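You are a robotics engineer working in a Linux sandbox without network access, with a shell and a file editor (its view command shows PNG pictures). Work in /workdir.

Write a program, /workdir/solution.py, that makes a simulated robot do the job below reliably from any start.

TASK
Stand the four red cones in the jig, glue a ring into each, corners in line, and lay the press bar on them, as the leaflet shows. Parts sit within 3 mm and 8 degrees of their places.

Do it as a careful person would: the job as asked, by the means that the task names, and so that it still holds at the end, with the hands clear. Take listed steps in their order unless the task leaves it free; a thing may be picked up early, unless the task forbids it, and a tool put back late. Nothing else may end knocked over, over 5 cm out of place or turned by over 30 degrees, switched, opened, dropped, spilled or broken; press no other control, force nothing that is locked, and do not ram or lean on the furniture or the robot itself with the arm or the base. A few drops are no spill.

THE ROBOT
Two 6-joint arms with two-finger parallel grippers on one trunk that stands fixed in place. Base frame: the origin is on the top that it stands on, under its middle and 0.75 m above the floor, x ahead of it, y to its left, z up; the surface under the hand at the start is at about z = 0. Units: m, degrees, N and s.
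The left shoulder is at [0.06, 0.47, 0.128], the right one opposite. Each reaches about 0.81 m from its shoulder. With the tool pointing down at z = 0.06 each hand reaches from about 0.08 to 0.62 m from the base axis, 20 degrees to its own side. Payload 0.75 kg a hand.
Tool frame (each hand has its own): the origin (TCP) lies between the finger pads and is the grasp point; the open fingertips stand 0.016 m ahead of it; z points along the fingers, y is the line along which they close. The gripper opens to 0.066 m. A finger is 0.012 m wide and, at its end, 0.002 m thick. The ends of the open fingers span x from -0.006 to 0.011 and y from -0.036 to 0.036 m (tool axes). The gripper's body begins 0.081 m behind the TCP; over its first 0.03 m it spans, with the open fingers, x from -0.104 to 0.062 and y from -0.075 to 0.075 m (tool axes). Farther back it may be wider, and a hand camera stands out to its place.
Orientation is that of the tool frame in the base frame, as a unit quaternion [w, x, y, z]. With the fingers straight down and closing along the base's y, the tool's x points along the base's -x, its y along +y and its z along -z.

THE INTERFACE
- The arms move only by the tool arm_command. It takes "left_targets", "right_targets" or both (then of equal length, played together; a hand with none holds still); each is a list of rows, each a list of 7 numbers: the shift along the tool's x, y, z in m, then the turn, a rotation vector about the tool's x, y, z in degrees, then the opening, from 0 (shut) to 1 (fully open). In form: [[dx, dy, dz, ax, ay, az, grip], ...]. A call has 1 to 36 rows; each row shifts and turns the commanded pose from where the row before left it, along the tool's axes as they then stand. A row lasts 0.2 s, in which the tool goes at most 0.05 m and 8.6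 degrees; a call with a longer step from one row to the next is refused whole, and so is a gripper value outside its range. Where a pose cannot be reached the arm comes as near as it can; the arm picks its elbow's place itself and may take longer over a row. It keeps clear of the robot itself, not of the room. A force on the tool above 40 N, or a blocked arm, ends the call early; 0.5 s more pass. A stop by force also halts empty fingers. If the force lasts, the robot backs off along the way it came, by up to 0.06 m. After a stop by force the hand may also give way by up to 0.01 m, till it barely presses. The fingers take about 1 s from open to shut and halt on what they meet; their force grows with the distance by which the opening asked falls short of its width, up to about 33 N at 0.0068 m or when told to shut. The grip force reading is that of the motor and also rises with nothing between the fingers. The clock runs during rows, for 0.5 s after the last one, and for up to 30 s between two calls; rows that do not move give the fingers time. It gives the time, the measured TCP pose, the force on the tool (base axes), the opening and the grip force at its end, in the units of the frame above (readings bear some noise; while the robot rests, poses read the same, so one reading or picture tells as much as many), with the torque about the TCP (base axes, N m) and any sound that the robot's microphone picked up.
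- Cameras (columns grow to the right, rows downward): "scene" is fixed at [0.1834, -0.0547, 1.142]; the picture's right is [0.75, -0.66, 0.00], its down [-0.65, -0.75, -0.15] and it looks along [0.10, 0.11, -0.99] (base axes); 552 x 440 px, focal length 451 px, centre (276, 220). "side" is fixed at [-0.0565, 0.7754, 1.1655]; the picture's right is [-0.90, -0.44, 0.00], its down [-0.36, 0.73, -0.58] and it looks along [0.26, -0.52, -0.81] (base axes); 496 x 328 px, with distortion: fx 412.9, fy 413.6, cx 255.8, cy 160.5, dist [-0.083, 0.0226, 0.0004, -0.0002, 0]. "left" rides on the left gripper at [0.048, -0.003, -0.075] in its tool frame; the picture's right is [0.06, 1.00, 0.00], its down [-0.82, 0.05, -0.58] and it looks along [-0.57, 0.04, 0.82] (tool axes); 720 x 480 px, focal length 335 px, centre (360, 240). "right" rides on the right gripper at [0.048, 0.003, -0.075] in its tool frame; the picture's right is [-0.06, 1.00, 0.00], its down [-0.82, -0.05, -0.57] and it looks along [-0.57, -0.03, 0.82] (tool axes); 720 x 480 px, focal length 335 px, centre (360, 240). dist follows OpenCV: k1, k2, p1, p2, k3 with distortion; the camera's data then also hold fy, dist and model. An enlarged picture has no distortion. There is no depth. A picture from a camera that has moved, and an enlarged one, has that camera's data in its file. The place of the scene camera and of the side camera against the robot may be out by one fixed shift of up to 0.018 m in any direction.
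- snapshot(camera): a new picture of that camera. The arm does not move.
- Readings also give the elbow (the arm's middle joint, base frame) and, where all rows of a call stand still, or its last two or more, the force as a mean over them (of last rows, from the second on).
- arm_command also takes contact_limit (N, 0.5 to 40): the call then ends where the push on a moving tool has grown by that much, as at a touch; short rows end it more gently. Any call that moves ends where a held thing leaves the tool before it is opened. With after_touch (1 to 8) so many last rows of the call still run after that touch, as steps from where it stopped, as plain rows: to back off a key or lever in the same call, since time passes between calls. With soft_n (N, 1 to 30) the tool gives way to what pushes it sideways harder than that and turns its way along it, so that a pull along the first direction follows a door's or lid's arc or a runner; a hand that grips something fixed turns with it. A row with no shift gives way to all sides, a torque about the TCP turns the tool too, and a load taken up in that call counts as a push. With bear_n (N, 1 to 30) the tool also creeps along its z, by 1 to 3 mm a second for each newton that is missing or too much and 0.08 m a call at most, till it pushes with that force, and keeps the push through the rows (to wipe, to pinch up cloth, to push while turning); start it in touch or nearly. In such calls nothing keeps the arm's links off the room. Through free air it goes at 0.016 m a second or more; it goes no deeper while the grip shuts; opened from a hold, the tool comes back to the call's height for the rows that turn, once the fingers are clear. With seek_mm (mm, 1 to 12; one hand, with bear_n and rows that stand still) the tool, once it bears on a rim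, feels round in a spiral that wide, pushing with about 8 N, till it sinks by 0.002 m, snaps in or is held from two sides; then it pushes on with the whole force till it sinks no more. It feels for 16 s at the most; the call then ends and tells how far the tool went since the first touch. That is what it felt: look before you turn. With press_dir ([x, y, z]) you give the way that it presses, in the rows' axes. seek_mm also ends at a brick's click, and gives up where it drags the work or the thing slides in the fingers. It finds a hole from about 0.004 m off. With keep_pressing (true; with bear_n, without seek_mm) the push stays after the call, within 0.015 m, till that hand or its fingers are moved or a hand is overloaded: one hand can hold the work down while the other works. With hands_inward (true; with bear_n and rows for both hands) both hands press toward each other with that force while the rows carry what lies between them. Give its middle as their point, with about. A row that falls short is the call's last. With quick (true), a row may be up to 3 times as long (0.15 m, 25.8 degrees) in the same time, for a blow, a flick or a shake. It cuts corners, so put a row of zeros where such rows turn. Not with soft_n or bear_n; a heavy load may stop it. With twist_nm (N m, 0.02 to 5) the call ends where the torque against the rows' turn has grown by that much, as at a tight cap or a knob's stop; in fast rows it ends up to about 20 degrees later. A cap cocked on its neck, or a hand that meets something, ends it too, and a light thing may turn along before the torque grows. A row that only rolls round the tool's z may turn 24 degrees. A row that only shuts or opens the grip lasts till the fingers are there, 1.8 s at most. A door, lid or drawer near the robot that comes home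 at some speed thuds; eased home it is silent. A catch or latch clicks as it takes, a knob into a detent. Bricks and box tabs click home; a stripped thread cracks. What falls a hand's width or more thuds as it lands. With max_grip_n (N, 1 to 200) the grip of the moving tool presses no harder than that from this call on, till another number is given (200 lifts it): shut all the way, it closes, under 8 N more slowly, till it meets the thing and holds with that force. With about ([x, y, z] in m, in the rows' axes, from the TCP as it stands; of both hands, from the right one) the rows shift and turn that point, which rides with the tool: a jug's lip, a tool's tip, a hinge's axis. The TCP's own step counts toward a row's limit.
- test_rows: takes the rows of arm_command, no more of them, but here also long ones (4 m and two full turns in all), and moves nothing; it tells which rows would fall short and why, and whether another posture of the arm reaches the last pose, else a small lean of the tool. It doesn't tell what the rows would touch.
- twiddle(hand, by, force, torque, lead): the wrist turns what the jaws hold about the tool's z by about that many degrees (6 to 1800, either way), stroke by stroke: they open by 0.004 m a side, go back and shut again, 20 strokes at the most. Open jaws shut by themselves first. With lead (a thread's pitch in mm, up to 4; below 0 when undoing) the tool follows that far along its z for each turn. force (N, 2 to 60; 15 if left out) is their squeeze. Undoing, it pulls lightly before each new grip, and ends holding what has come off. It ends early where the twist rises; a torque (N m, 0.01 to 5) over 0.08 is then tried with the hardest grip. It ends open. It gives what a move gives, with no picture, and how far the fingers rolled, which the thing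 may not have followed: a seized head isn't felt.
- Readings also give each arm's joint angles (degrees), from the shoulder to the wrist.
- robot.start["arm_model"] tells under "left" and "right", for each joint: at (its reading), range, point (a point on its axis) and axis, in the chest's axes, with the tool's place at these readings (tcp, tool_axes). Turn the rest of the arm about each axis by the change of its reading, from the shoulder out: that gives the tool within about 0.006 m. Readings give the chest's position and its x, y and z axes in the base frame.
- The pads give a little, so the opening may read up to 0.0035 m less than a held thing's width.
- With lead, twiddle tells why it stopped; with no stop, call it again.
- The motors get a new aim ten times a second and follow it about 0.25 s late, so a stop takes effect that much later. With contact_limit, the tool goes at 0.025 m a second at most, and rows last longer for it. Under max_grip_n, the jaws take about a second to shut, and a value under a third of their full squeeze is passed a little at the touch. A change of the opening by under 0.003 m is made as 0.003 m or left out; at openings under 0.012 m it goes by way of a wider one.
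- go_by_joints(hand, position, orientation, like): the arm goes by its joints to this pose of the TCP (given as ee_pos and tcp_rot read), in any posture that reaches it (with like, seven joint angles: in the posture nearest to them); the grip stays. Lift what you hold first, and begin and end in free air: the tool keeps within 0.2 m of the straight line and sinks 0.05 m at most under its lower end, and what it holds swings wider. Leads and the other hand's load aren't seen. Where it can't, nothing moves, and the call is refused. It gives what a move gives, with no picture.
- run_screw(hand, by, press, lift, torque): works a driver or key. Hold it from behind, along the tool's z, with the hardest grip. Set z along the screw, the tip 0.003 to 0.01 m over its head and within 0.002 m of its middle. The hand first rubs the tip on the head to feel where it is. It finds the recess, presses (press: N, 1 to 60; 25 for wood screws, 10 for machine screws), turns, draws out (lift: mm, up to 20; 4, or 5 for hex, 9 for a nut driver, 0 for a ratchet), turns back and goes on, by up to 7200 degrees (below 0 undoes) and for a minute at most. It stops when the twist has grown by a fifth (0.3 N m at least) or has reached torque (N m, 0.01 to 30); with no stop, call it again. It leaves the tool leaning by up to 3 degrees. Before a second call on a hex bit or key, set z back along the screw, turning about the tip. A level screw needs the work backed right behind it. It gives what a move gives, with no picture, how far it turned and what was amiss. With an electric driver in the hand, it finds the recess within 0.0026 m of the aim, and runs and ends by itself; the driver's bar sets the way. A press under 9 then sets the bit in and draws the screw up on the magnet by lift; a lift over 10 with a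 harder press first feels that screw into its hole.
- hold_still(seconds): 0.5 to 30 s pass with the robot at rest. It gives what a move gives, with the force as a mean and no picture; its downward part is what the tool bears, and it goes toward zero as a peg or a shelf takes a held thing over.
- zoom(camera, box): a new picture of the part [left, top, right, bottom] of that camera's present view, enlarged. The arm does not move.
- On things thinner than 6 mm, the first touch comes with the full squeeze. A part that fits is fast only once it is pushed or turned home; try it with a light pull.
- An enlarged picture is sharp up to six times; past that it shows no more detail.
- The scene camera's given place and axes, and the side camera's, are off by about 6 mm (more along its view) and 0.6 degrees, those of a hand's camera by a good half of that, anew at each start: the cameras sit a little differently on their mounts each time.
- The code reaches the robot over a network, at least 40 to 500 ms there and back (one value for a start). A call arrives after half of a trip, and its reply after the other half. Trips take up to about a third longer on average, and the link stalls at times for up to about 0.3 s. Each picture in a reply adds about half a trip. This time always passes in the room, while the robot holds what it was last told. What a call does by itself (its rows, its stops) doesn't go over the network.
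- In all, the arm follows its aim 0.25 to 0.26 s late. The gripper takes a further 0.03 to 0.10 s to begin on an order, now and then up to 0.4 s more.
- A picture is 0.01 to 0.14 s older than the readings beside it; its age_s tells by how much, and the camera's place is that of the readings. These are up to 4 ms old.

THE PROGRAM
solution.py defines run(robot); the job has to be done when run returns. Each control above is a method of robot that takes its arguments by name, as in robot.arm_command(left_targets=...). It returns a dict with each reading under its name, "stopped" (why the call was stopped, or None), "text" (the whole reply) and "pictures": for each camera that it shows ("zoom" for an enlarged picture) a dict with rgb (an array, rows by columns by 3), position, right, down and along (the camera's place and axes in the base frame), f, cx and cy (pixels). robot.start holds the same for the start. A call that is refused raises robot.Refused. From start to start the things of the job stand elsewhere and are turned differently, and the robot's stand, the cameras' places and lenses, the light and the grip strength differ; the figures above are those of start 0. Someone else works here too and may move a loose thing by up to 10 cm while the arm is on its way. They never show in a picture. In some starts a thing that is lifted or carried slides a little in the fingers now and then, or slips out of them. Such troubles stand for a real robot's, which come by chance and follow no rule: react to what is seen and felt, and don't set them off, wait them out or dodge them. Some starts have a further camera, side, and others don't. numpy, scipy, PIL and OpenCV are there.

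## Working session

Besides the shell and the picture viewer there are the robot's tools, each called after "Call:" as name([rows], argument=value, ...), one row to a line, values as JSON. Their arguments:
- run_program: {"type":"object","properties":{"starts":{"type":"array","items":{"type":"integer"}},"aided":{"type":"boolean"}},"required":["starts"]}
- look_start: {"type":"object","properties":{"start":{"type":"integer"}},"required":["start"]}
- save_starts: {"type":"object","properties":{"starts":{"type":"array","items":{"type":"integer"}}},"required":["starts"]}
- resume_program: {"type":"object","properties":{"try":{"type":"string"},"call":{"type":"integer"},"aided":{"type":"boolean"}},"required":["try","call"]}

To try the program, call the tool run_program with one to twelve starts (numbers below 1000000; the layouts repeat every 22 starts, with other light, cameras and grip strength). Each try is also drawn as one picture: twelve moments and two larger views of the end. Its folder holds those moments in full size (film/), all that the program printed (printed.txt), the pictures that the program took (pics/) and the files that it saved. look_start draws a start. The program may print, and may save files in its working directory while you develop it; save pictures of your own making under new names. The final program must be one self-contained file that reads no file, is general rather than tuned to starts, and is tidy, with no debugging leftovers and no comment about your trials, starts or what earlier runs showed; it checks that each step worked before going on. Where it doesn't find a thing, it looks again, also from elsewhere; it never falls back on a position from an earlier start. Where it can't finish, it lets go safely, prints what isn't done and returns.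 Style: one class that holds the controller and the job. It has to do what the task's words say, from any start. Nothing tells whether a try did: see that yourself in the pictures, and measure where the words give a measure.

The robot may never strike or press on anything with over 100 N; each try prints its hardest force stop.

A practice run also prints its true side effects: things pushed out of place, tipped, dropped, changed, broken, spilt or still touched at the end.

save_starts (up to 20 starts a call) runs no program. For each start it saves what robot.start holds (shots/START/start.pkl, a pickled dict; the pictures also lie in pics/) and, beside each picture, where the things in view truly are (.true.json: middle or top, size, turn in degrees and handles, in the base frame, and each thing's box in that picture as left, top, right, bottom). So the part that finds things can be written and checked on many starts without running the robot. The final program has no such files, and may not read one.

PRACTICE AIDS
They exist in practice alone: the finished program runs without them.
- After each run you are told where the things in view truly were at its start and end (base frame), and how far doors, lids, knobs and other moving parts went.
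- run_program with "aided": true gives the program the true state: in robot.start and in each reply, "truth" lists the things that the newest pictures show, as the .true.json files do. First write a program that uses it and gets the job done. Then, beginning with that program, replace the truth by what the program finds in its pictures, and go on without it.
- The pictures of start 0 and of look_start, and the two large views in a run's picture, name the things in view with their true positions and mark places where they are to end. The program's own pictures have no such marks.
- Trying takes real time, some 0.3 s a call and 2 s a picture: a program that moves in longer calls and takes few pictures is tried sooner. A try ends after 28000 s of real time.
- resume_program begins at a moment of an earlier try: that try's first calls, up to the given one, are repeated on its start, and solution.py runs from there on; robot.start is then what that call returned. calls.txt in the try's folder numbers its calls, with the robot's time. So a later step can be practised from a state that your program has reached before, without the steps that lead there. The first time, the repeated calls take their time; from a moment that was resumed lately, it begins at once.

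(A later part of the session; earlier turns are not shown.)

```bash
cd /workdir && cat src/d_vision.py
```

```text
# ---------------------------------------------------------------- pictures

def camera_pose(picture):
    axes = np.array([picture["right"], picture["down"], picture["along"]]).T
    return pose(picture["position"], Rotation.from_matrix(axes).as_matrix())


def lens_of(picture):
    return dict(f=picture["f"], centre=np.array([picture["cx"], picture["cy"]]),
                size=np.array(picture["rgb"].shape[1::-1]))


def white_of(picture):
    """Colour of the bench in a picture, scaled to a mean of one."""
    view = Record(frame=camera_pose(picture), **lens_of(picture))
    rgb = cv2.blur(picture["rgb"].astype(np.float32), (5, 5))[::4, ::4]
    pixels = np.dstack(np.meshgrid(np.arange(rgb.shape[1]), np.arange(rgb.shape[0]))) * 4.0
    spots = on_plane(view, pixels.reshape(-1, 2), 0.0)
    bench = rgb.reshape(-1, 3)[(abs(spots[:, 0] - 0.28) < 0.24) & (abs(spots[:, 1]) < 0.56)]
    if len(bench) < 200:
        bench = rgb.reshape(-1, 3)
    bench = bench[bench.sum(1) >= np.percentile(bench.sum(1), 60)]
    white = np.median(bench / bench.mean(1, keepdims=True), axis=0)
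    return white.astype(np.float32)


def make_view(picture, white, frame):
    """A picture scaled so that the bench is about (1, 1, 1), with its camera."""
    rgb = cv2.GaussianBlur(picture["rgb"].astype(np.float32), (0, 0), 0.9) / white
    level = max(np.percentile(rgb[::4, ::4].mean(2), 80), 110.0)
    return Record(rgb=(rgb / level).astype(np.float32), frame=frame, maps={},
                  balls=np.zeros((0, 4)), **lens_of(picture))


def colour_score(colour, rgb):
    """How well pixels match a named colour, from 0 to 1."""
    logs = np.log(rgb + 0.027)
    red, blue, level = logs[..., 0] - logs[..., 1], logs[..., 2] - logs[..., 1], rgb.mean(-1)
    lit = ramp(level, 0.16, 0.28)
    if colour == "red":
        return ramp(red, 0.3, 0.55) * ramp(blue, -0.4, -0.25)
    if colour == "blue":
        return ramp(blue - red, 0.18, 0.33) * ramp(level, 0.08, 0.16)
    if colour == "brown":
        return ramp(red, 0.05, 0.13) * ramp(-blue, 0.05, 0.13) * ramp(-red, -0.55, -0.35) * lit
    if colour == "cream":
        return ramp(-blue, 0.08, 0.15) * ramp(-red, -0.15, -0.09) * ramp(blue, -0.6, -0.45) * lit
    if colour == "yellow":
        return ramp(-blue, 0.4, 0.65) * ramp(-red, -0.5, -0.35) * lit
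    if colour == "steel":
        bluish = ramp(blue - red, 0.02, 0.07) * ramp(red - blue, -0.33, -0.22)
        return np.maximum(bluish * ramp(level, 0.25, 0.4), ramp(level, 1.12, 1.25))
    if colour == "slate":
        return ramp(-level, -0.8, -0.55) * ramp(-abs(blue - red), -0.35, -0.25)
    if colour == "white":
        return ramp(-red, -0.3, -0.18) * ramp(blue, -0.3, -0.18) * ramp(level, 0.35, 0.5)
    if colour == "dark":
        return ramp(-rgb.max(-1), -0.55, -0.33)
    return np.ones_like(level)


def colour_map(view, colour):
    if colour not in view.maps:
        view.maps[colour] = colour_score(colour, view.rgb)
    return view.maps[colour]


def project(view, points):
    """Pixels of points given in the camera's frame."""
    return points[..., :2] / np.maximum(points[..., 2:], 1e-3) * view.f + view.centre


def pixel_of(view, points):
    return project(view, carry(inv(view.frame), points))


def on_plane(view, pixels, height):
    """Where the rays through the pixels meet a level plane."""
    pixels = np.atleast_2d(pixels)
    rays = np.c_[(pixels - view.centre) / view.f, np.ones(len(pixels))] @ view.frame[:3, :3].T
    origin = view.frame[:3, 3]
    return origin + rays * ((height - origin[2]) / np.minimum(rays[:, 2:], -1e-6))


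def in_picture(view, pixels, border=3):
    return ((pixels > border) & (pixels < view.size - border)).all(-1)


def look_up(image, pixels):
    pixels = (pixels - 0.5).astype(np.float32)
    return cv2.remap(image, pixels[..., 0], pixels[..., 1], cv2.INTER_LINEAR,
                     borderMode=cv2.BORDER_REPLICATE)


def hidden(part, points, eye):
    """Which points the part hides from the eye; all in the part's frame."""
    near = points @ part.planes[:, :3].T + part.planes[:, 3] + 2e-4
    far = part.planes[:, :3] @ eye + part.planes[:, 3] + 2e-4
    crossing = near / np.where(near == far, 1e-9, near - far)
    enter = np.where(near > 0, np.where(far < 0, crossing, 2), 0).max(1)
    leave = np.where((near <= 0) & (far > 0), crossing, 1).min(1)
    return enter < leave


def behind_balls(view, points):
    """Which points, given in the camera's frame, the balls that stand for the arms hide."""
    distance = norm(points, axis=1, keepdims=True)
    ahead = points / distance @ view.balls[:, :3].T
    aside = (view.balls[:, :3] ** 2).sum(1) - ahead ** 2
    return ((aside < view.balls[:, 3] ** 2) & (ahead > 0) & (ahead < distance)).any(1)


def visible_edges(view, parts, relative, blockers=(), step=5.0):
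    """Points along the edges that the camera sees of a model at a pose relative to it.

    blockers are pairs of another model and its pose relative to the camera.
    """
    eye = inv(relative)[:3, 3]
    points, normals, outer, owner = [], [], [], []
    for index, part in enumerate(parts):
        facing = np.einsum("ejk,ek->ej", part.sides, eye - part.ends[:, 0]) > 0
        rim = facing[:, 0] != facing[:, 1]
        ends = carry(relative, part.ends)
        keep = (rim | (facing.all(1) & part.creased)) & (ends[..., 2].min(1) > 0.015)
        pixels = project(view, ends[keep])
        along = pixels[:, 1] - pixels[:, 0]
        length = norm(along, axis=1) + 1e-9
        across = along[:, ::-1] * [1, -1] / length[:, None]
        middle = part.corners.mean(0)
        inward = project(view, carry(relative, 0.98 * part.ends[keep, 0] + 0.02 * middle))
        across *= np.where((across * (inward - pixels[:, 0])).sum(1) > 0, -1, 1)[:, None]
        counts = np.clip(length / step, 1, 90).astype(int) * (length > 1)
        edge = np.repeat(np.arange(len(counts)), counts)
        share = (np.arange(len(edge)) - np.repeat(np.cumsum(counts) - counts, counts) + 0.5)
        share = (share / counts[edge])[:, None]
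        points.append(part.ends[keep][edge, 0] * (1 - share) + part.ends[keep][edge, 1] * share)
        normals.append(across[edge])
        outer.append(rim[keep][edge])
        owner.append(np.full(len(edge), index))
    points, normals, outer, owner = map(np.concatenate, (points, normals, outer, owner))
    seen = in_picture(view, project(view, carry(relative, points)))
    seen &= ~behind_balls(view, carry(relative, points))
    for index, part in enumerate(parts):
        seen[seen] = ~hidden(part, points[seen], eye) | (owner[seen] == index)
    for others, place in blockers:
        theirs = carry(inv(place) @ relative, points)
        for part in others:
            seen[seen] = ~hidden(part, theirs[seen], inv(place)[:3, 3])
    colours = np.array([part.colour for part in parts])[owner[seen]]
    return Record(points=points[seen], normals=normals[seen], outer=outer[seen], colours=colours)


def edge_evidence(view, edges, pixels, reach):
    """Strength of a fitting edge in the picture at offsets along each point's normal."""
    offsets = np.arange(-reach - 3, reach + 3.01, 0.5)
    lines = pixels[:, None] + offsets[:, None] * edges.normals[:, None]
    sideways = edges.normals[:, None, ::-1] * [1.5, -1.5]
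    profile = sum(look_up(view.rgb, lines + k * sideways) for k in (-1, 0, 1)) / 3
    logs = np.log(profile + 0.15)
    change = logs[:, 7:-5] - logs[:, 5:-7]
    grey = change.mean(2, keepdims=True)
    slope = np.sqrt(grey[..., 0] ** 2 + 6 * ((change - grey) ** 2).sum(2))
    match = np.ones(profile.shape[:2], np.float32)
    for colour in set(edges.colours):
        match[edges.colours == colour] = colour_score(colour, profile[edges.colours == colour])
    inside, outside = match[:, :-12], match[:, 12:]
    plain = (edges.colours == "any")[:, None]
    fitting = np.where(edges.outer[:, None], inside * (1 - 0.7 * outside),
                       0.7 * np.maximum(inside, outside))
    return offsets[6:-6], slope, np.where(plain, 0.5, fitting)


def match_edges(view, edges, pixels, reach):
    """The offset of the picture's edge from each point, and a weight for it."""
    offsets, slope, fitting = edge_evidence(view, edges, pixels, reach)
    strength = slope / (slope + 0.04) * (0.08 + 0.92 * fitting)
    peak = (slope[:, 1:-1] >= slope[:, 2:]) & (slope[:, 1:-1] > slope[:, :-2])
    score = peak * strength[:, 1:-1] * np.exp(-0.5 * (offsets[1:-1] / reach) ** 2)
    best, rows = score.argmax(1) + 1, np.arange(len(pixels))
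    before, top, after = (slope[rows, best + k] for k in (-1, 0, 1))
    shift = np.clip(0.25 * (before - after) / np.minimum(before - 2 * top + after, -1e-6), -1, 1)
    return offsets[best] + shift, strength[rows, best] * (score.max(1) > 0.03)


def best_shift(view, edges, pixels, reach):
    """The shift in the picture, within reach, that lays the model's outline on its colour."""
    stride = max(1.5, reach / 22)
    steps = np.arange(-reach, reach + 0.1, stride)
    shifts = np.dstack(np.meshgrid(steps, steps)).reshape(-1, 2)
    score = np.zeros(len(shifts))
    for colour in set(edges.colours) - {"any"}:
        pick = np.nonzero((edges.colours == colour) & edges.outer)[0]
        if len(pick):
            thin = 1 + len(pick) // 150
            pick = pick[::thin]
            image = cv2.GaussianBlur(colour_map(view, colour), (0, 0), stride)
            spots = pixels[pick] + shifts[:, None]
            gap = edges.normals[pick] * (1.5 + 1.5 * stride)
            score += thin * (look_up(image, spots - gap) - look_up(image, spots + gap)).sum(1)
    score *= 1 - 0.3 * (shifts ** 2).sum(1) / reach ** 2
    return shifts[score.argmax()], stride


def pixel_motion(view, relative, points):
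    """Derivative of the points' pixels by a twist of the model."""
    base = project(view, carry(relative, points))
    moved = [project(view, carry(relative @ from_twist(0.01 * e), points)) for e in np.eye(6)]
    return (np.stack(moved, 2) - base[..., None]) * 100


def fit_once(view, parts, guess, doubt, blockers, start, slack):
    """One run of the edge fit, from coarse to fine, begun at the pose start."""
    lost = Record(share=0.0, count=0, merit=0.0)
    edges = visible_edges(view, parts, start, blockers)
    if len(edges.points) < 12:
        return lost
    prior, relative = inv(doubt), start
    motion = pixel_motion(view, start, edges.points)
    sigma = np.sqrt(np.median(np.einsum("nik,kl,nil->n", motion, doubt, motion)))
    reach = float(np.clip(slack * sigma, 3, 110))
    if reach > 7:
        shift, stride = best_shift(view, edges, project(view, carry(start, edges.points)), reach)
        mean = motion.mean(0)
        gain = doubt @ mean.T @ inv(mean @ doubt @ mean.T + np.eye(2))
        relative = start @ from_twist(gain @ shift)
        reach = min(reach, 6 + 2 * stride + reach / 10)
    for _ in range(16):
        edges = visible_edges(view, parts, relative, blockers)
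        if len(edges.points) < 12:
            return lost
        pixels = project(view, carry(relative, edges.points))
        offsets, weights = match_edges(view, edges, pixels, np.ceil(reach))
        slopes = np.einsum("ni,nik->nk", edges.normals, pixel_motion(view, relative, edges.points))
        strayed, step = to_twist(inv(guess) @ relative), np.zeros(6)
        for scale in (1.0, 0.5, 0.3, 0.25):
            misses = offsets - slopes @ step
            trust = weights / (1 + (misses / max(scale * reach, 0.6)) ** 2) ** 2
            information = (slopes.T * trust) @ slopes * 0.5
            step = np.linalg.solve(information + prior,
                                   0.5 * slopes.T @ (trust * offsets) - prior @ strayed)
        relative = relative @ from_twist(step)
        moved = np.sqrt(np.mean((slopes @ step) ** 2))
        if reach <= 2 and moved < 0.15:
            break
        reach = max(2, reach * (0.75 if moved < reach / 5 else 0.9))
    found = (abs(offsets - slopes @ step) < 1.3) & (weights > 0.12)
    return Record(relative=relative, information=information, pull=prior @ (strayed + step),
                  share=float(found.mean()), count=int(found.sum()), merit=float(trust.mean()))


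def fit_model(view, parts, guess, doubt, blockers=(), good=0.7, tries=6, slack=2.5):
    """Fits a model's edges to the view, from a guess of its pose relative to the camera.

    doubt is the guess's covariance, as a twist of the model. Gives the pose, what the picture
    tells there (curvature and slope of the likelihood) and the share of the edges found.
    """
    best = fit_once(view, parts, guess, doubt, blockers, guess, slack)
    strays = np.random.default_rng(0).standard_normal((tries // 2, 6)) @ np.linalg.cholesky(doubt).T
    for stray in np.stack([strays, -strays], 1).reshape(-1, 6):
        if best.share >= good:
            break
        other = fit_once(view, parts, guess, doubt, blockers, guess @ from_twist(stray), slack)
        if other.merit * other.count > best.merit * best.count:
            best = other
    return best


def colour_spots(view, colour, height, radius):
    """Places on the bench, best first, where a patch of that colour and size lies."""
    cell = 0.004
    xs, ys = np.meshgrid(np.arange(-0.05, 0.66, cell), np.arange(-0.7, 0.62, cell))
    plane = np.dstack([xs, ys, np.full(xs.shape, height)])
    pixels = pixel_of(view, plane)
    plan = look_up(colour_map(view, colour), pixels) * in_picture(view, pixels, 0)
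    near, far = (cv2.GaussianBlur(plan, (0, 0), k * radius / cell) for k in (0.7, 1.6))
    patch = near - far
    peaks = (patch > 0.07) & (patch >= cv2.dilate(patch, np.ones((11, 11))))
    return plane[peaks][np.argsort(-patch[peaks])] * [1, 1, 0]
```

```bash
cd /workdir && cat src/e_arm.py
```

```text
# ---------------------------------------------------------------- the arms

SIDE = {"left": 1, "right": -1}
SHOULDER = {hand: np.array([0.0603, 0.47 * side, 0.128]) for hand, side in SIDE.items()}
AXES = np.array([Z, Y, Y, Z, Y, Z])
LINKS = np.array([[0, 0, 0], [0.06, 0, 0.3], [0, 0, 0], [0, 0, 0.3], [0, 0, 0], [0, 0, 0.1998]])
LOWEST = np.array([-170, -100, 20, -170, 10, -168])
HIGHEST = np.array([170, 67, 170, 170, 122, 168])
PLAY = np.array([0.28, 0.52, 0.32, 0.1, 0.08, 0.24])
FULL_OPENING = 0.066
CAMERA_MOUNT = {"left": pose((0.048, -0.003, -0.0743), turn((-28.09, -26.47, 83.63))),
                "right": pose((0.048, 0.003, -0.0743), turn((-26.9, -28.55, 90.22)))}

# Balls that cover the arm, as x, y, z and radius in mm.
UPPER_ARM = np.array([[0, 0, z, 42] for z in (120, 180, 240, 300)] + [[60, 0, 300, 45]]) / 1000
FOREARM = np.array([[0, 0, z, 40] for z in (50, 100, 150, 200, 250, 300)]) / 1000
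GRIPPER = np.array([[0, y, -90, 23] for y in (-58, -30, 0, 30, 58)]
                   + [[0, 0, z, 36] for z in (-125, -160)] + [[52, 0, -90, 16]]
                   + [[x, y, -120, 25] for x in (-55, -85) for y in (-14, 14)]) / 1000
FINGER = np.array([[3.5 + side * x, y, z, radius] for side in (-1, 1) for x, y, z, radius in
                   ((3, 1.5, 14, 2), (4, 2.5, 6, 3.5), (5.5, 3.5, -4, 5), (7, 5.5, -17, 7),
                    (8.5, 8, -33, 10), (11, 10, -50, 12), (14, 11, -67, 14))]) / 1000


def other_hand(hand):
    return "left" if hand == "right" else "right"


def joint_signs(hand):
    """The left arm's readings are mirrored."""
    return np.where(AXES[:, 2] > 0, -SIDE[hand], 1)


def chain(hand, joints):
    """The frame of each joint, turned, and last the tool's; joints may be a whole path."""
    joints = np.asarray(joints, float)
    turns = np.tile(np.eye(4), joints.shape + (1, 1))
    rotations = turn((joints[..., None] * AXES).reshape(-1, 3))
    turns[..., :3, :3] = rotations.reshape(joints.shape + (3, 3))
    frames, frame = [], pose(SHOULDER[hand])
    for k, link in enumerate(LINKS):
        frames.append(frame @ turns[..., k, :, :])
        frame = frames[-1] @ pose(link)
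    return frames + [frame]


def solve_arm(hand, tool):
    """Joint angles for a tool pose, with elbow up and wrist bent forward; None out of reach."""
    wrist = tool[:3, 3] - LINKS[5, 2] * tool[:3, 2] - SHOULDER[hand]
    upper, fore, distance = norm(LINKS[1]), LINKS[3, 2], norm(wrist)
    if not 0.03 < distance < upper + fore:
        return None
    opening = np.arccos((upper ** 2 + distance ** 2 - fore ** 2) / (2 * upper * distance))
    bend = np.arccos((distance ** 2 - upper ** 2 - fore ** 2) / (2 * upper * fore))
    crook = angle_between(LINKS[1], Z)
    arm = [heading(wrist), angle_between(wrist, Z) - np.degrees(opening) - crook,
           np.degrees(bend) + crook]
    rest = (turn(arm[0] * Z) @ turn((arm[1] + arm[2]) * Y)).T @ tool[:3, :3]
    twist, pitch = heading(rest[:, 2]), angle_between(rest[:, 2], Z)
    roll = heading((turn(twist * Z) @ turn(pitch * Y)).T @ rest[:, 0])
    return np.array(arm + [twist, pitch, roll])


def leeway(joints):
    """Degrees left to the nearest joint limit."""
    return np.minimum(joints - LOWEST, HIGHEST - joints).min()


def finger_balls(width):
    ball = FINGER + [0, width / 2, 0, 0]
    return np.vstack([ball, ball * [1, -1, 1, 1]])


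def placed_balls(frames, balls):
    """The balls in the base frame, for each of the frames."""
    centres = np.einsum("...ij,kj->...ki", frames[..., :3, :3], balls[:, :3])
    radii = np.broadcast_to(balls[:, 3:], centres.shape[:-1] + (1,))
    return np.concatenate([centres + frames[..., None, :3, 3], radii], -1)


def gap_to_model(parts, place, balls):
    """A lower bound of each ball's distance from a model."""
    local = carry(inv(place), balls[..., :3])
    gaps = np.full(local.shape[:-1], 0.06)
    for part in parts:
        low, high = part.corners.min(0) - 0.1, part.corners.max(0) + 0.1
        near = ((local > low) & (local < high)).all(-1)
        outside = (local[near] @ part.planes[:, :3].T + part.planes[:, 3]).max(1)
        gaps[near] = np.minimum(gaps[near], outside - balls[near][:, 3])
    return gaps


def paced(hand, path, speed):
    """The path cut into rows, gently sped up and slowed down; speed 1 is a brisk pace."""
    tools = chain(hand, path)[-1]
    turns = Rotation.from_matrix(tools[:-1, :3, :3].transpose(0, 2, 1) @ tools[1:, :3, :3])
    effort = np.max([norm(np.diff(tools[:, :3, 3], axis=0), axis=1) / 0.034,
                     np.degrees(turns.magnitude()) / 6.2,
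                     abs(np.diff(path, axis=0)).max(1) / 8], axis=0)
    effort = np.r_[0, np.cumsum(effort / speed + 1e-6)]
    for count in itertools.count(1):
        steps = np.minimum(1, np.minimum(np.arange(1, count + 1), np.arange(count, 0, -1)) / 3)
        if steps.sum() >= effort[-1]:
            marks = np.cumsum(steps) / steps.sum() * effort[-1]
            return np.stack([np.interp(marks, effort, angles) for angles in path.T], 1)
```

```bash
cd /workdir && cat src/f_core.py
```

```text
# ---------------------------------------------------------------- the controller

JOINT_DOUBT = spread(0.5, 0.6, 0.6, 1.8, 1.6, 3.2)
SLACK = spread(0.5, 0.5, 0.5, 1.8, 1.8, 1.8)
FIT_NOISE = spread(0.2, 0.2, 0.2, 0.3, 0.3, 0.3)
ON_BENCH = spread(0.2, 0.2, 14, 14, 14, 0.3)
IN_HAND = spread(7, 7, 7, 5, 5, 5)
CREEP = spread(0.3, 0.3, 0.3, 0.2, 0.2, 0.2)
MARGIN = 0.022
STAND_OFF = 0.075
WITHDRAWAL = 0.055
PARKED = np.array([0.0, -22, 82, 0, 112, 0])
LOOKOUTS = [("right", (0.28, -0.3, 0.25), 35), ("left", (0.3, 0.3, 0.25), -35),
            ("right", (0.38, -0.47, 0.22), 0), ("right", (0.2, -0.12, 0.25), 70),
            ("left", (0.3, 0.1, 0.26), -55)]
CONE_SEAT = 0.1165
RING_SEAT = 0.1005
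RING_BITE = 0.0055


def glue_spot(direction):
    """Where the middle of the seat lies from a cone's mouth, along x, in a flat or a corner."""
    return np.array([0.0286 if direction % 60 == 0 else 0.0318, 0, -0.0044])


def cone_grasps():
    """Across two opposite edges, near the centre of mass, from a slant that clears the mouth."""
    grasps = []
    for corner, slant, roll in itertools.product(range(6), (58, 71, 85, 100), (0, 180)):
        edge = -0.0045 if roll == 0 else 0.0135
        frame = pose((0, 0, -0.0325), tool_axes(60 * corner, slant, roll)) @ pose((-edge, 0, -0.004))
        grasps.append((abs(slant - 65) / 2 + roll / 6, frame))
    return grasps


def bottle_grasps():
    """From the side and as level as may be, best across the flat faces."""
    return [(60 * abs(np.sin(np.radians(2 * yaw))) + 50 * abs(np.sin(np.radians(yaw))) + 4 * (68 - slant),
             pose((0, 0, 0.043), tool_axes(yaw, slant)) @ pose((-0.004, 0, -0.004)))
            for yaw, slant in itertools.product(range(0, 360, 15), (52, 60, 68))]


def ring_grasps():
    """Across two flats, with just the fingers' ends below the rim."""
    grasps = []
    for flat, slant in itertools.product(range(6), (-15, 0, 15, 30, 42)):
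        lean = np.radians(abs(slant))
        level = 0.016 - (RING_BITE - 0.0045 * np.sin(lean)) / np.cos(lean)
        frame = pose((0, 0, 0.016), tool_axes(30 + 60 * flat, slant)) @ pose((-0.0045, 0, -level))
        grasps.append((abs(slant - 8) / 2, frame))
    return grasps


class Assembly:
    """The robot's belief about the bench, its moves and the job.

    The belief is a Kalman filter over a tree of frames: hands, cameras and things, each placed
    in its parent. A step that goes wrong raises RuntimeError and is tried again after a new look.
    """

    def __init__(self, robot):
        self.robot = robot
        self.nodes, self.arms, self.slots = {}, {}, {}
        self.seated, self.dots = {}, [[] for _ in SOCKET_Y]
        self.doubt = np.zeros((0, 0))
        self.random = np.random.default_rng(0)
        pictures = robot.start["pictures"]
        self.white = {camera: white_of(pictures[camera]) for camera in ("scene", *SIDE)}
        self.lenses = {camera: lens_of(pictures[camera]) for camera in self.white}
        self.set_node("scene camera", None, camera_pose(pictures["scene"]),
                      spread(0.7, 0.7, 0.6, 11, 11, 12))
        for hand in SIDE:
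            self.arms[hand] = Record(offsets=np.zeros(6), grip=1.0, load=None)
            self.set_doubt(hand + " joints", JOINT_DOUBT)
            self.set_node(hand, None, np.eye(4), SLACK)
            self.set_node(hand + " camera", hand, CAMERA_MOUNT[hand],
                          spread(0.3, 0.3, 0.3, 2.7, 2.7, 2.7))
        self.take_readings(robot.start)
        for hand in SIDE:
            self.restart_command(hand)

    # ------------------------------------------------------------ belief

    def set_doubt(self, name, doubt):
        if name not in self.slots:
            self.slots[name] = slice(len(self.doubt), len(self.doubt) + 6)
            self.doubt = np.pad(self.doubt, (0, 6))
        slot = self.slots[name]
        self.doubt[slot], self.doubt[:, slot] = 0, 0
        self.doubt[slot, slot] = doubt

    def add_doubt(self, name, doubt):
        self.doubt[self.slots[name], self.slots[name]] += doubt

    def set_node(self, name, parent, local, doubt, wander=IN_HAND):
        """wander is how far the thing may have strayed when it isn't seen where it should be."""
        self.nodes[name] = Record(parent=parent, local=local, wander=wander)
        self.set_doubt(name, doubt)

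    def things(self, sort=None):
        return [name for name in self.nodes if name.split()[0] in ([sort] if sort else KINDS)]

    def joints(self, hand):
        return self.arms[hand].reading + self.arms[hand].offsets

    def place(self, name):
        """A frame's pose in the base frame."""
        if name is None:
            return np.eye(4)
        node = self.nodes[name]
        above = chain(name, self.joints(name))[-1] if name in SIDE else self.place(node.parent)
        return above @ node.local

    def seen_from(self, origin, name):
        return inv(self.place(origin)) @ self.place(name)

    def slopes(self, name, origin=None):
        """Derivative, by the filter's state, of a frame's twist against another frame."""
        slopes = np.zeros((6, len(self.doubt)))
        if name in SIDE:
            back = inv(self.place(name))
            slopes[:, self.slots[name + " joints"]] = np.transpose(
                [adjoint(back @ frame)[:, :3] @ axis
                 for frame, axis in zip(chain(name, self.joints(name)), AXES)])
        elif self.nodes[name].parent:
            slopes = adjoint(inv(self.nodes[name].local)) @ self.slopes(self.nodes[name].parent)
        slopes[:, self.slots[name]] += np.eye(6)
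        if origin:
            slopes -= adjoint(self.seen_from(name, origin)) @ self.slopes(origin)
        return slopes

    def doubt_between(self, origin, name):
        slopes = self.slopes(name, origin)
        return slopes @ self.doubt @ slopes.T + FIT_NOISE

    def hand_over(self, name, parent, doubt, wander=IN_HAND):
        """From now on the thing rides with another frame."""
        change = np.eye(len(self.doubt))
        change[self.slots[name]] = self.slopes(name, parent)
        self.doubt = change @ self.doubt @ change.T
        self.nodes[name] = Record(parent=parent, local=self.seen_from(parent, name), wander=wander)
        self.add_doubt(name, doubt)

    def weigh(self, camera, name, fit):
        """The change of state that a fit calls for, the doubt it removes and how odd it is."""
        noise = FIT_NOISE * (max(0, 0.8 - fit.share) / 0.06) ** 2
        if name not in SIDE:
            depth = np.r_[0, 0, 0, 1000 * kind_of(name).rough * inv(fit.relative)[:3, 3]]
            noise += np.outer(depth, depth)
        slopes, prior = self.slopes(name, camera), inv(self.doubt_between(camera, name) + noise)
        miss = to_twist(inv(self.seen_from(camera, name)) @ fit.relative)
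        left = inv(fit.information + prior)
        twist = left @ (fit.information @ miss + fit.pull)
        gain = self.doubt @ slopes.T @ prior
        return gain @ twist, gain @ (inv(prior) - left) @ gain.T, twist @ prior @ twist

    def absorb(self, camera, name, fit, wanted=True):
        """Takes a fit into the belief, unless it is too odd to be true; tells which.

        The odd fit of a wanted thing means that it has strayed or, on the jig, that the hand has.
        """
        change, removed, oddness = self.weigh(camera, name, fit)
        if oddness > 22:
            hand = self.nodes[camera].parent
            if name == "jig" or name in self.seated.values():
                if hand and oddness < 150:
                    self.add_doubt(hand, 4 * SLACK)
            elif wanted:
                self.add_doubt(name, 4 * self.nodes[name].wander)
            change, removed, oddness = self.weigh(camera, name, fit)
            if oddness > 45:
                return False
        self.doubt -= (removed + removed.T) / 2
        for other, node in self.nodes.items():
            node.local = node.local @ from_twist(change[self.slots[other]])
        for hand, arm in self.arms.items():
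            arm.offsets = arm.offsets + change[self.slots[hand + " joints"]]
        return True

    def fade_slack(self, hand, degrees):
        """What the joint offsets don't explain holds only near the posture where it was seen."""
        kept, slot = np.exp(-degrees / 150), self.slots[hand]
        self.nodes[hand].local = from_twist(kept * to_twist(self.nodes[hand].local))
        self.doubt[slot] *= kept
        self.doubt[:, slot] *= kept
        self.add_doubt(hand, (1 - kept ** 2) * SLACK)

    # ------------------------------------------------------------ looking

    def view_of(self, camera, picture):
        view = make_view(picture, self.white[camera], self.place(camera + " camera"))
        view.source, view.camera = camera, camera + " camera"
        balls = np.vstack([self.arm_balls(hand) for hand in SIDE if hand != camera])
        view.balls = np.c_[carry(inv(view.frame), balls[:, :3]), balls[:, 3] + 0.004]
        return view

    def snapshot(self, camera):
        return self.view_of(camera, self.robot.snapshot(camera=camera)["pictures"][camera])

    def zoom(self, camera, points):
        """An enlarged picture that shows the points."""
        lens = Record(frame=self.place(camera + " camera"), **self.lenses[camera])
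        pixels, size = pixel_of(lens, points), lens.size
        half = np.clip((np.ptp(pixels, axis=0) / size).max() * 1.25, 1 / 4, 1) * size / 2
        middle = np.clip((pixels.min(0) + pixels.max(0)) / 2, half, size - half)
        box = [int(round(edge)) for edge in (*(middle - half), *(middle + half))]
        return self.view_of(camera, self.robot.zoom(camera=camera, box=box)["pictures"]["zoom"])

    def blockers(self, view, name):
        """What may hide a thing in a view, with its pose relative to the camera."""
        models = [(kind_of(other).parts, self.seen_from(view.camera, other))
                  for other in self.things() if other != name]
        if view.source in SIDE:
            models.append((finger_shadow(self.arms[view.source].width),
                           self.seen_from(view.camera, view.source)))
        return models

    def observe(self, view, name, wanted=False):
        """Corrects the belief by a thing's edges. None if they are out of sight, False if amiss.

        A wanted thing is also searched for farther from where it should be.
        """
        sort, blockers = kind_of(name), self.blockers(view, name)
        guess, doubt = self.seen_from(view.camera, name), self.doubt_between(view.camera, name)
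        if (visible_edges(view, sort.parts, guess, blockers).colours != "any").sum() < sort.least:
            return None
        fit = fit_model(view, sort.parts, guess, 2 * doubt, blockers, sort.usual + 0.13, 6)
        if fit.share < sort.usual + 0.05 and (wanted or name == "jig"):
            doubt = 6 * doubt + (name != "jig") * self.nodes[name].wander
            wider = fit_model(view, sort.parts, guess, doubt, blockers, sort.usual + 0.05, 10)
            if wider.share > fit.share + 0.08 and wider.count > fit.count:
                fit = wider
        if fit.share < (0.72 if wanted else 0.85) * sort.usual or fit.count < 0.7 * sort.least:
            return False
        return self.absorb(view.camera, name, fit, wanted)

    def look(self, camera, name, *others):
        """Takes a picture in which the thing must show; the others are used if they do."""
        view = self.snapshot(camera)
        for other in others:
            self.observe(view, other)
        if not self.observe(view, name, True):
            raise RuntimeError(f"the {name} is not where it should be")

    def look_closely(self, camera, point, span, *names):
        """Uses what an enlarged picture round a point shows of the things; gives that picture."""
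        view = self.zoom(camera, point + block(*[(-span, span)] * 2, [0]))
        view.seen = [name for name in names if self.observe(view, name)]
        return view

    def match_spot(self, camera, sort, spot):
        """The best fit, in an enlarged picture, of a thing that lies on the bench at a spot."""
        span = 1.2 * norm(carry(sort.rest, sort.balls[:, :3]), axis=1).max()
        view = self.zoom(camera, spot + block((-span, span), (-span, span), [sort.height]))
        blockers, into = self.blockers(view, None), adjoint(inv(sort.rest))
        doubt = into @ (ON_BENCH + spread(0.6, 0.6, 0, 0, 0, 10)) @ into.T
        fits = []
        for yaw in sort.headings:
            guess = inv(view.frame) @ pose(spot, turn(yaw * Z)) @ sort.rest
            fits.append(fit_model(view, sort.parts, guess, doubt, blockers, tries=0))
            if len(fits) >= 4 and max(fit.share for fit in fits) > sort.usual:
                break
        return max(fits, key=lambda fit: fit.merit * (fit.count >= 20))

    def set_on_bench(self, name, place, looseness):
        """Believes a thing to rest on the bench at about a place, as flat as it can lie."""
        rest = kind_of(name).rest
        level = place @ inv(rest)
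        level = pose(level[:3, 3] * [1, 1, 0], turn(heading(level[:, 0]) * Z))
        into = adjoint(inv(rest))
        doubt = spread(0.2, 0.2, looseness, looseness, looseness, 0.3)
        self.set_node(name, None, level @ rest, into @ doubt @ into.T, into @ ON_BENCH @ into.T)

    def is_free(self, spot):
        """Whether no known thing, and no part of the robot, takes up a spot on the bench."""
        ball = np.array([[spot[0], spot[1], 0.012, 0.008]])
        models = [(kind_of(name).parts, self.place(name)) for name in self.things()]
        return all(gap_to_model(parts, place, ball)[0] > 0 for parts, place in models + self.stands())

    def missing(self, *labels):
        return [name for label in labels for name in names_of(label) if name not in self.nodes]

    def discover(self, view, label):
        """Adds the things of a kind that the view shows and that are still missing."""
        sort, fits = KINDS[label], []
        for spot in colour_spots(view, sort.colour, sort.height, sort.radius):
            wanted = len(self.missing(label))
            if sum(fit.share > sort.usual for fit in fits) >= wanted or len(fits) > wanted + 5:
                break
            top = carry(inv(view.frame), [spot + sort.height * Z])
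            if self.is_free(spot) and not behind_balls(view, top)[0]:
                fits.append(self.match_spot(view.source, sort, spot))
        for fit in sorted(fits, key=lambda fit: -fit.share):
            if self.missing(label) and fit.share > 0.8 * sort.usual and fit.count >= 20:
                name, place = self.missing(label)[0], self.place(view.camera) @ fit.relative
                if self.is_free((place @ inv(sort.rest))[:3, 3]):
                    self.set_on_bench(name, place, 100)
                    self.absorb(view.camera, name, fit)

    def calibrate_camera(self, hand):
        """Finds how the hand's camera sits, from the fingertips that it sees."""
        view = self.snapshot(hand)
        fit = fit_model(view, fingertips(self.arms[hand].width), self.seen_from(view.camera, hand),
                        self.doubt_between(view.camera, hand), good=0.9)
        if fit.share > 0.6:
            self.absorb(view.camera, hand, fit)
        return view

    # ------------------------------------------------------------ keeping clear

    def arm_balls(self, hand, joints=None):
        frames = chain(hand, self.joints(hand) if joints is None else joints)
        return np.concatenate([placed_balls(frames[1], UPPER_ARM), placed_balls(frames[3], FOREARM),
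                               placed_balls(frames[6], GRIPPER),
                               placed_balls(frames[6], finger_balls(self.arms[hand].width))], -2)

    def stands(self):
        return [(STAND, np.eye(4))] + [(BASE, pose(SHOULDER[hand] * [1, 1, 0])) for hand in SIDE]

    def gaps(self, hand, path, touched=(), load=None):
        """For each posture and obstacle, the least distance from the arm and its load to it.

        Fingers and load may come near the touched things. load is a thing and its pose in the hand.
        """
        path = np.atleast_2d(path)
        balls = self.arm_balls(hand, path)
        upper, body = len(UPPER_ARM), len(UPPER_ARM) + len(FOREARM) + len(GRIPPER)
        if load:
            carried = placed_balls(chain(hand, path)[-1] @ load[1], kind_of(load[0]).balls)
            balls = np.concatenate([balls, carried], 1)
        checks = [(parts, place, balls[:, upper:]) for parts, place in self.stands()]
        checks += [(FLOOR, np.eye(4), balls[:, :body if "bench" in touched else None])]
        if "jig" in self.nodes:
            bench = pose(self.place("jig")[:3, 3])
            checks += [(WALLS, bench, balls), (LEAFLET, bench, balls[:, :body])]
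        for name in self.things():
            if name != self.arms[hand].load and not (load and name == load[0]):
                checks.append((kind_of(name).parts, self.place(name),
                               balls[:, :body if name in touched else None]))
        other = self.arm_balls(other_hand(hand))
        apart = norm(balls[:, :body, None, :3] - other[:, :3], axis=-1)
        apart = (apart - balls[:, :body, None, 3] - other[:, 3]).min((1, 2)) - 0.02
        return np.stack([gap_to_model(*check).min(1) for check in checks] + [apart], 1)

    def posture(self, hand, tool):
        """The joint angles that bring the tool to a pose; None if the arm can't take them."""
        joints = solve_arm(hand, tool @ inv(self.nodes[hand].local))
        return None if joints is None or leeway(joints) < 0 else joints

    def strain(self, hand, tools, touched=(), load=None):
        """A cost of passing through these tool poses: high near joint limits and obstacles."""
        path = [self.posture(hand, tool) for tool in tools]
        if any(joints is None for joints in path) or abs(np.diff(path, axis=0)).max(initial=0) > 45:
            return np.inf
        gaps, room = self.gaps(hand, path, touched, load).min(0), leeway(np.array(path))
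        if gaps.min() < 0 or room < 3:
            return np.inf
        return 150 * (ramp(-gaps, -0.025, 0) ** 2).sum() + 150 * ramp(-room, -20, 0) ** 2

    def load_of(self, hand):
        name = self.arms[hand].load
        return name and (name, self.nodes[name].local)

    def route(self, hand, goal):
        """A path of joint angles to the goal that keeps clear of everything.

        The straight way and ways over the top are tried first; the best is then bent at random.
        """
        start, load = self.joints(hand), self.load_of(hand)
        ends = self.gaps(hand, [start, goal], load=load)

        def rated(stops):
            path = np.vstack([np.linspace(a, b, 2 + int(abs(b - a).max() / 2))
                              for a, b in zip((start, *stops), (*stops, goal))])
            gone = np.r_[0, np.cumsum(abs(np.diff(path, axis=0)).max(1))][:, None]
            wanted = np.minimum(ends[0] + (gone - 3) / 1200, ends[1] + (gone[-1] - gone - 3) / 1200)
            gaps = self.gaps(hand, path, load=load)
            lack = (wanted.clip(max=MARGIN) - gaps).clip(min=0) * 1000
            touches = (gaps < np.minimum(0.004, ends.min(0) - 0.002)).any()
            return Record(stops=stops, path=path, touches=touches, clear=lack.max() < 2,
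                          cost=(lack ** 2 * (1 + 9 * ramp(-gaps, -0.012, 0))).sum()
                          + 500 * touches + gone[-1, 0] / 2)

        def lifted(end, height):
            joints = self.posture(hand, raised(chain(hand, end)[-1], height))
            return end if joints is None else joints

        best = rated(np.linspace(start, goal, 6)[1:-1])
        for heights in itertools.product((0, 0.05, 0.11, 0.17), repeat=2):
            if not best.clear:
                option = rated(np.linspace(*map(lifted, (start, goal), heights), 4))
                best = min(best, option, key=lambda way: way.cost)
        for trial in range(900):
            if best.clear and not best.touches or trial >= 300 and not best.touches:
                return best.path
            moved = self.random.random((4, 1)) < 0.4
            bend = moved * self.random.standard_normal(6) * self.random.choice((2, 5, 12))
            option = rated(np.clip(best.stops + bend, LOWEST, HIGHEST))
            best = min(best, option, key=lambda way: way.cost)
        raise RuntimeError(f"the {hand} arm finds no free way")

    # ------------------------------------------------------------ moving

    def take_readings(self, reply):
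        for hand, arm in self.arms.items():
            w, x, y, z = reply[hand + "_tcp_rot"]
            arm.tool = pose(reply[hand + "_ee_pos"], Rotation.from_quat([x, y, z, w]).as_matrix())
            arm.width = reply[hand + "_gripper_width"]
            arm.reading = np.delete(reply[hand + "_joint angles"], 2) * joint_signs(hand)
            finer = solve_arm(hand, arm.tool)
            if finer is not None and abs(finer - arm.reading).max() < 0.6:
                arm.reading = finer

    def restart_command(self, hand):
        """At the start and after a stop, the commanded pose is the measured one."""
        arm = self.arms[hand]
        arm.command, arm.commanded_tool, arm.lean = arm.reading, arm.tool, np.zeros(6)

    def send(self, hand, rows, **options):
        before = self.arms[hand].reading
        reply = self.robot.arm_command(**{hand + "_targets": rows}, **options)
        self.take_readings(reply)
        self.fade_slack(hand, abs(self.arms[hand].reading - before).sum())
        if self.arms[hand].load:
            self.add_doubt(self.arms[hand].load, CREEP)
        if reply["stopped"]:
            self.restart_command(hand)
            raise RuntimeError(f"the {hand} arm was stopped: {reply['stopped']}")

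    def play(self, hand, path, speed=1.0):
        """Runs the arm along a path of joint angles.

        Each joint's command leads by the play that friction leaves it, on the side to which it
        last moved, and by the sag that the joint shows now.
        """
        arm = self.arms[hand]
        aim = self.joints(hand)
        sag = arm.command - aim - PLAY * arm.lean
        rows = []
        for joints in paced(hand, path, speed):
            moves = abs(joints - aim) > 0.07
            arm.lean = np.where(moves, np.sign(joints - aim), arm.lean)
            aim = np.where(moves, joints, aim)
            arm.command = aim + sag + PLAY * arm.lean
            goal = chain(hand, arm.command)[-1]
            whole = inv(arm.commanded_tool) @ goal
            pieces = 1 + int(max(norm(whole[:3, 3]) / 0.049, norm(rotvec(whole)) / 8.5))
            for tool in between(arm.commanded_tool, goal, pieces):
                step = inv(arm.commanded_tool) @ tool
                rows.append([*map(float, step[:3, 3]), *map(float, rotvec(step)), arm.grip])
                arm.commanded_tool = tool
        for first in range(0, len(rows), 36):
            self.send(hand, rows[first:first + 36])

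    def travel(self, hand, tool, speed=1.0):
        """Goes to a tool pose by a free way."""
        goal = self.posture(hand, tool)
        if goal is None:
            raise RuntimeError(f"the {hand} arm can't reach there")
        self.play(hand, self.route(hand, goal), speed)

    def glide(self, hand, *tools, speed=0.5):
        """Goes through tool poses in straight lines."""
        path, last = [self.joints(hand)], self.place(hand)
        for tool in tools:
            count = 1 + int(max(norm(tool[:3, 3] - last[:3, 3]) / 0.01, norm(rotvec(inv(last) @ tool)) / 3))
            path += [solve_arm(hand, step @ inv(self.nodes[hand].local))
                     for step in between(last, tool, count)]
            last = tool
        if any(joints is None or leeway(joints) < -3 for joints in path[1:]):
            raise RuntimeError(f"the {hand} arm can't reach there")
        self.play(hand, np.array(path), speed)

    def settle(self, hand, tool, within=1.0, speed=0.5):
        """Glides to a tool pose and corrects till it is within so many mm; gives the miss."""
        for _ in range(5):
            self.glide(hand, tool, speed=speed)
            twist = to_twist(inv(tool) @ self.place(hand))
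            miss = norm(twist[3:]) + 0.7 * norm(twist[:3])
            if miss < within:
                break
        return miss

    def set_grip(self, hand, opening, **options):
        self.arms[hand].grip = float(np.clip(opening / FULL_OPENING, 0, 1))
        self.send(hand, [[0, 0, 0, 0, 0, 0, self.arms[hand].grip]] * 2, **options)
```

```bash
cd /workdir && cat src/g_job.py
```

```text
    # ------------------------------------------------------------ finding and handling things

    def park(self, hand):
        if abs(self.joints(hand) - PARKED).max() > 5:
            self.play(hand, self.route(hand, PARKED))

    def review(self, view):
        """Forgets the loose things that have gone from their places and looks for all missing."""
        for name in self.things():
            if self.nodes[name].parent is None and name != "jig" and view.source == "scene":
                near = self.zoom("scene", carry(self.place(name), kind_of(name).balls[:, :3]))
                if self.observe(near, name) is False:
                    del self.nodes[name]
            elif name == "jig":
                self.observe(view, name)
        for label in KINDS:
            self.discover(view, label)

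    def survey(self, *labels):
        """Looks with the scene camera, then from above with the hands', till all these are found."""
        for hand in SIDE:
            self.park(hand)
        self.review(self.snapshot("scene"))
        for hand, spot, yaw in LOOKOUTS:
            if not self.missing(*labels):
                return
            self.travel(hand, pose(spot, tool_axes(yaw, -15)))
            self.review(self.snapshot(hand))
            self.review(self.snapshot("scene"))
            self.park(hand)
        if self.missing(*labels):
            raise RuntimeError("found no " + ", ".join(self.missing(*labels)))

    def calibrate_arm(self, hand):
        """Finds how the arm's readings are out, from the bench as its camera sees it."""
        side = SIDE[hand]
        for spot, yaw, pitch in (((-0.03, 0.22, 0.24), -70, -5), ((0, 0.3, 0.2), 10, -25)):
            spot = self.place("jig")[:3, 3] + np.multiply(spot, [1, side, 1])
            self.travel(hand, pose(spot, tool_axes(yaw * side, pitch)))
            view = self.snapshot(hand)
            for name in self.things():
                self.observe(view, name)

    def watch(self, hand, target, slants):
        """Takes the hand to where its camera has a free view of a point, looking down at a slant."""
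        sight = turn(-16 * Y) @ Z
        views = []
        for yaw, slant, roll, distance in itertools.product(range(0, 360, 20), slants, (0, 180), (0.15, 0.2)):
            axes = tool_axes(yaw, slant + (16 if roll else -16), roll)
            eye = target - distance * axes @ sight
            tool = pose(eye - axes @ CAMERA_MOUNT[hand][:3, 3], axes)
            cost = self.strain(hand, [tool])
            if cost < np.inf:
                ray = np.c_[np.linspace(eye, target - 0.025 * axes @ sight, 40), np.zeros(40)]
                other = self.arm_balls(other_hand(hand))
                gaps = [(norm(ray[:, None, :3] - other[:, :3], axis=2) - other[:, 3]).min()]
                gaps += [gap_to_model(kind_of(name).parts, self.place(name), ray).min()
                         for name in self.things()]
                cost += 400 * ramp(-min(gaps), -0.008, 0) + 600 * distance
                views.append((cost + 0.15 * abs(self.posture(hand, tool) - self.joints(hand)).sum(), tool))
        if not views:
            raise RuntimeError(f"the {hand} hand finds no place to look from")
        self.travel(hand, min(views, key=lambda view: view[0])[1])

    def best_goal(self, hand, name, grasp, goals, hover, touched):
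        """The easiest of the poses in which a thing, held so, may be put down, and its cost."""
        costs = []
        for goal in goals:
            tools = [raised(goal, height) @ grasp for height in (hover, hover / 2, 0.002)]
            cost = self.strain(hand, tools, touched, (name, inv(grasp)))
            if cost < np.inf:
                cost += self.way_back(hand, tools[-1], touched)[0]
                cost += 0.15 * abs(self.posture(hand, tools[0]) - PARKED).sum()
            costs.append(cost)
        return int(np.argmin(costs)), min(costs)

    def best_grasp(self, hand, name, grasps, onward):
        """The easiest of the grasps, each a cost and a tool pose; onward adds what follows."""
        options = []
        for cost, grasp in grasps:
            tool = self.place(name) @ grasp
            if tool[2, 2] < -0.2:
                tools = [tool @ pose(-STAND_OFF * Z), tool, raised(tool, 0.03)]
                cost += self.strain(hand, tools, (name, "bench"))
                if cost < np.inf:
                    options.append((cost + 0.15 * abs(self.posture(hand, tool) - PARKED).sum(), grasp))
        least, best = np.inf, None
        for cost, grasp in sorted(options, key=lambda option: option[0]):
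            if cost < least:
                cost += onward(grasp)
                if cost < least:
                    least, best = cost, grasp
        if best is None:
            raise RuntimeError(f"the {hand} hand has no way to take the {name}")
        return best

    def pick(self, hand, name, grasps, onward, widths, force):
        """Grips a thing, looking at it all the way in, and lifts it."""
        for _ in range(4):
            grasp, planned = self.best_grasp(hand, name, grasps, onward), self.place(name)
            self.travel(hand, planned @ grasp @ pose(-STAND_OFF * Z))
            self.look(hand, name, "jig")
            if norm(to_twist(inv(planned) @ self.place(name))) < 25:
                break
        self.settle(hand, self.place(name) @ grasp @ pose(-0.032 * Z), 2.5)
        self.look(hand, name)
        for _ in range(3):
            self.settle(hand, self.place(name) @ grasp, 1.5)
            self.look(hand, name)
            if norm((inv(grasp) @ self.seen_from(name, hand))[:3, 3]) < 0.002:
                break
        self.set_grip(hand, 0, max_grip_n=force)
        if name == "bottle":
            self.bottle_place = self.place(name)
        if not widths[0] < self.arms[hand].width < widths[1]:
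            raise RuntimeError(f"the fingers missed the {name}")
        self.hand_over(name, hand, spread(2, 2, 2, 1.5, 1.5, 1.5))
        self.arms[hand].load = name
        self.glide(hand, raised(self.place(hand), 0.03))
        self.look(hand, name)

    def tool_for(self, hand, place):
        """The tool pose that brings the hand's load to a place."""
        return place @ inv(self.nodes[self.arms[hand].load].local)

    def let_go(self, hand, support, opening=FULL_OPENING):
        name, self.arms[hand].load = self.arms[hand].load, None
        self.hand_over(name, support, spread(3, 3, 3, 2, 2, 2))
        self.set_grip(hand, opening)

    def way_back(self, hand, tool, touched):
        """The cost of the easiest way for the open hand to draw back, and that way."""
        ways = []
        for swing in (0, 15, -15, 30, -30):
            swung = pose(tool[:3, 3], turn(swing * Z) @ tool[:3, :3])
            way = between(tool, swung @ pose(-WITHDRAWAL * Z), 3)
            ways.append((self.strain(hand, way, touched) + abs(swing), way))
        return min(ways, key=lambda way: way[0])

    def withdraw(self, hand, *touched):
        self.glide(hand, *self.way_back(hand, self.place(hand), touched)[1])

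    def confirm(self, name, seat, distance, degrees):
        """Checks that a thing is seen in its seat on the jig, and believes it there from now on."""
        miss = inv(seat) @ self.seen_from("jig", name)
        if norm(miss[:3, 3]) > distance or norm(rotvec(miss)) > degrees:
            raise RuntimeError(f"the {name} doesn't sit right")
        self.set_node(name, "jig", seat, spread(0.3, 0.3, 0.5, 0.4, 0.4, 0.4))

    # ------------------------------------------------------------ the cones

    def stand_cone(self, socket):
        seats = [pose((0, SOCKET_Y[socket], CONE_SEAT), turn(60 * k * Z)) for k in range(6)]
        loose = [name for name in self.things("cone") if self.nodes[name].parent is None]
        name = max(loose, key=lambda cone: self.place(cone)[0, 3] + 0.2 * self.place(cone)[1, 3])

        def onward(grasp):
            goals = [self.place("jig") @ seat for seat in seats]
            return self.best_goal("left", name, grasp, goals, 0.075, ["jig"])

        self.pick("left", name, cone_grasps(), lambda grasp: onward(grasp)[1], (0.045, 0.063), 15)
        seat = seats[onward(inv(self.nodes[name].local))[0]]

        def above(height):
            return self.tool_for("left", raised(self.place("jig") @ seat, height))

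        self.travel("left", above(0.075), 0.7)
        self.look("left", name, "jig")
        self.settle("left", above(0.03), 3)
        self.look("left", name, "jig")
        self.settle("left", above(0.005), 2.5)
        self.let_go("left", "jig")
        self.withdraw("left", name, "jig")
        self.look("left", name, "jig")
        self.confirm(name, seat, 0.005, 8)

    # ------------------------------------------------------------ the glue

    def mouth(self, socket):
        return self.place("jig") @ pose((0, SOCKET_Y[socket], CONE_SEAT))

    def best_dabs(self, socket, grasp):
        """The cost of the easiest way to dab two opposite flats of a seat, and the bottle's poses.

        The nozzle leans along the flats, so that the glue lands on the seat from any height.
        """
        options, cone = [], self.seated["cone", socket]
        for yaw, tilt, roll in itertools.product(range(0, 360, 30), (35, 45, 55, 65), range(-50, 51, 25)):
            axes = tool_axes(yaw, tilt, roll - heading(grasp[:3, 2]))
            dabs = [pose(turn(flat * Z) @ glue_spot(flat), axes) @ inv(NOZZLE)
                    for flat in (yaw - 90, yaw + 90)]
            tools = [raised(self.mouth(socket) @ dab, height) @ grasp
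                     for height in (0.03, 0) for dab in dabs]
            cost = self.strain("right", tools, [cone], ("bottle", inv(grasp)))
            if cost < np.inf:
                cost += 0.15 * abs(self.posture("right", tools[0]) - self.joints("right")).sum()
            options.append((cost + (tilt - 35) ** 2 / 12 + 30 * (yaw % 60 == 0), dabs))
        return min(options, key=lambda option: option[0])

    def dots_on(self, socket):
        """The headings of the flats and corners of a cone's seat that show a dot of glue."""
        view = self.look_closely("scene", self.mouth(socket)[:3, 3], 0.05, self.seated["cone", socket])
        dots = []
        for flat in range(0, 360, 30):
            patch = np.dstack(np.meshgrid(np.arange(-5, 6.1, 0.5), np.arange(-7, 7.1, 0.5), [0.0])) / 1000
            pixels = pixel_of(view, carry(self.mouth(socket) @ spin(flat * Z), glue_spot(flat) + patch))
            if look_up(colour_map(view, "white"), pixels).sum() / 4 > 14:
                dots.append(flat)
        return dots

    def glue_cone(self, socket, height):
        """Touches the nozzle on two spots of a cone's seat, down to a height above them."""
        cost, dabs = self.best_dabs(socket, inv(self.nodes["bottle"].local))
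        if cost == np.inf:
            raise RuntimeError("the nozzle can't be brought to the seat")

        def above(dab, height):
            return self.tool_for("right", raised(self.mouth(socket) @ dab, height))

        def look():
            self.look("right", "bottle", *self.things("cone"))
            self.look_closely("scene", self.mouth(socket)[:3, 3], 0.07, self.seated["cone", socket], "bottle")

        self.travel("right", above(between(*dabs, 2)[0], 0.035), 0.7)
        look()
        for dab in dabs:
            self.settle("right", above(dab, 0.019), 3)
            look()
            self.settle("right", above(dab, 0.011), 2)
            look()
            self.settle("right", above(dab, height), 2.5, 0.3)
            self.glide("right", above(dab, 0.019))
        self.glide("right", raised(self.place("right"), 0.02))

    def take_bottle(self):
        self.pick("right", "bottle", bottle_grasps(), lambda grasp: 0, (0.015, 0.04), 14)

    def return_bottle(self):
        def above(height):
            return self.tool_for("right", raised(self.bottle_place, height))

        self.travel("right", above(0.04), 0.7)
        self.look("right", "bottle", "jig", "bar")
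        self.settle("right", above(0.012), 2.5)
        self.look("right", "bottle")
        self.settle("right", above(-0.001), 3, 0.3)
        self.let_go("right", None)
        self.withdraw("right", "bottle", "bench")
        self.look("right", "bottle")

    # ------------------------------------------------------------ the rings

    def ring_goal(self, name, socket, grasp):
        """The easiest seat for a ring, held so, that keeps the fingers off the glue, and its cost."""
        seats = [pose((0, SOCKET_Y[socket], RING_SEAT), turn(60 * k * Z)) for k in range(6)]
        seats = [seat for seat in seats
                 if all(abs(wrap(heading((seat @ grasp)[:3, 1]) - flat, 180)) > 30
                        for flat in self.dots[socket])]
        goals = [raised(self.place("jig") @ seat, RING_BITE) for seat in seats]
        best, cost = self.best_goal("right", name, grasp, goals, 0.04, [self.seated["cone", socket]])
        return seats[best], cost

    def seat_ring(self, socket):
        cone = self.seated["cone", socket]
        loose = [name for name in self.things("ring") if name not in self.seated.values()]
        name = max(loose, key=lambda ring: self.place(ring)[1, 3])
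        self.pick("right", name, ring_grasps(), lambda grasp: self.ring_goal(name, socket, grasp)[1],
                  (0.052, 0.061), 12)
        seat = self.ring_goal(name, socket, inv(self.nodes[name].local))[0]

        def above(height):
            return self.tool_for("right", raised(self.place("jig") @ seat, height))

        self.travel("right", above(0.045), 0.7)
        self.look("right", name, "jig", *self.things("cone"))
        self.settle("right", above(0.02), 2)
        self.look("right", name, *self.things("cone"))
        self.settle("right", above(RING_BITE + 0.001), 1.5, 0.3)
        self.look("right", name, *self.things("cone"))
        self.let_go("right", "jig")
        self.withdraw("right", name, cone)
        self.look("right", name, *self.things("cone"))

    def work(self):
        self.take_readings(self.robot.hold_still(seconds=0.5))
        for hand in SIDE:
            self.calibrate_camera(hand)
        self.survey(*KINDS)
        for hand in ("right", "left"):
            self.calibrate_arm(hand)
            self.park(hand)
        for socket in range(4):
            self.stand_cone(socket)


def run(robot):
    Assembly(robot).work()
```

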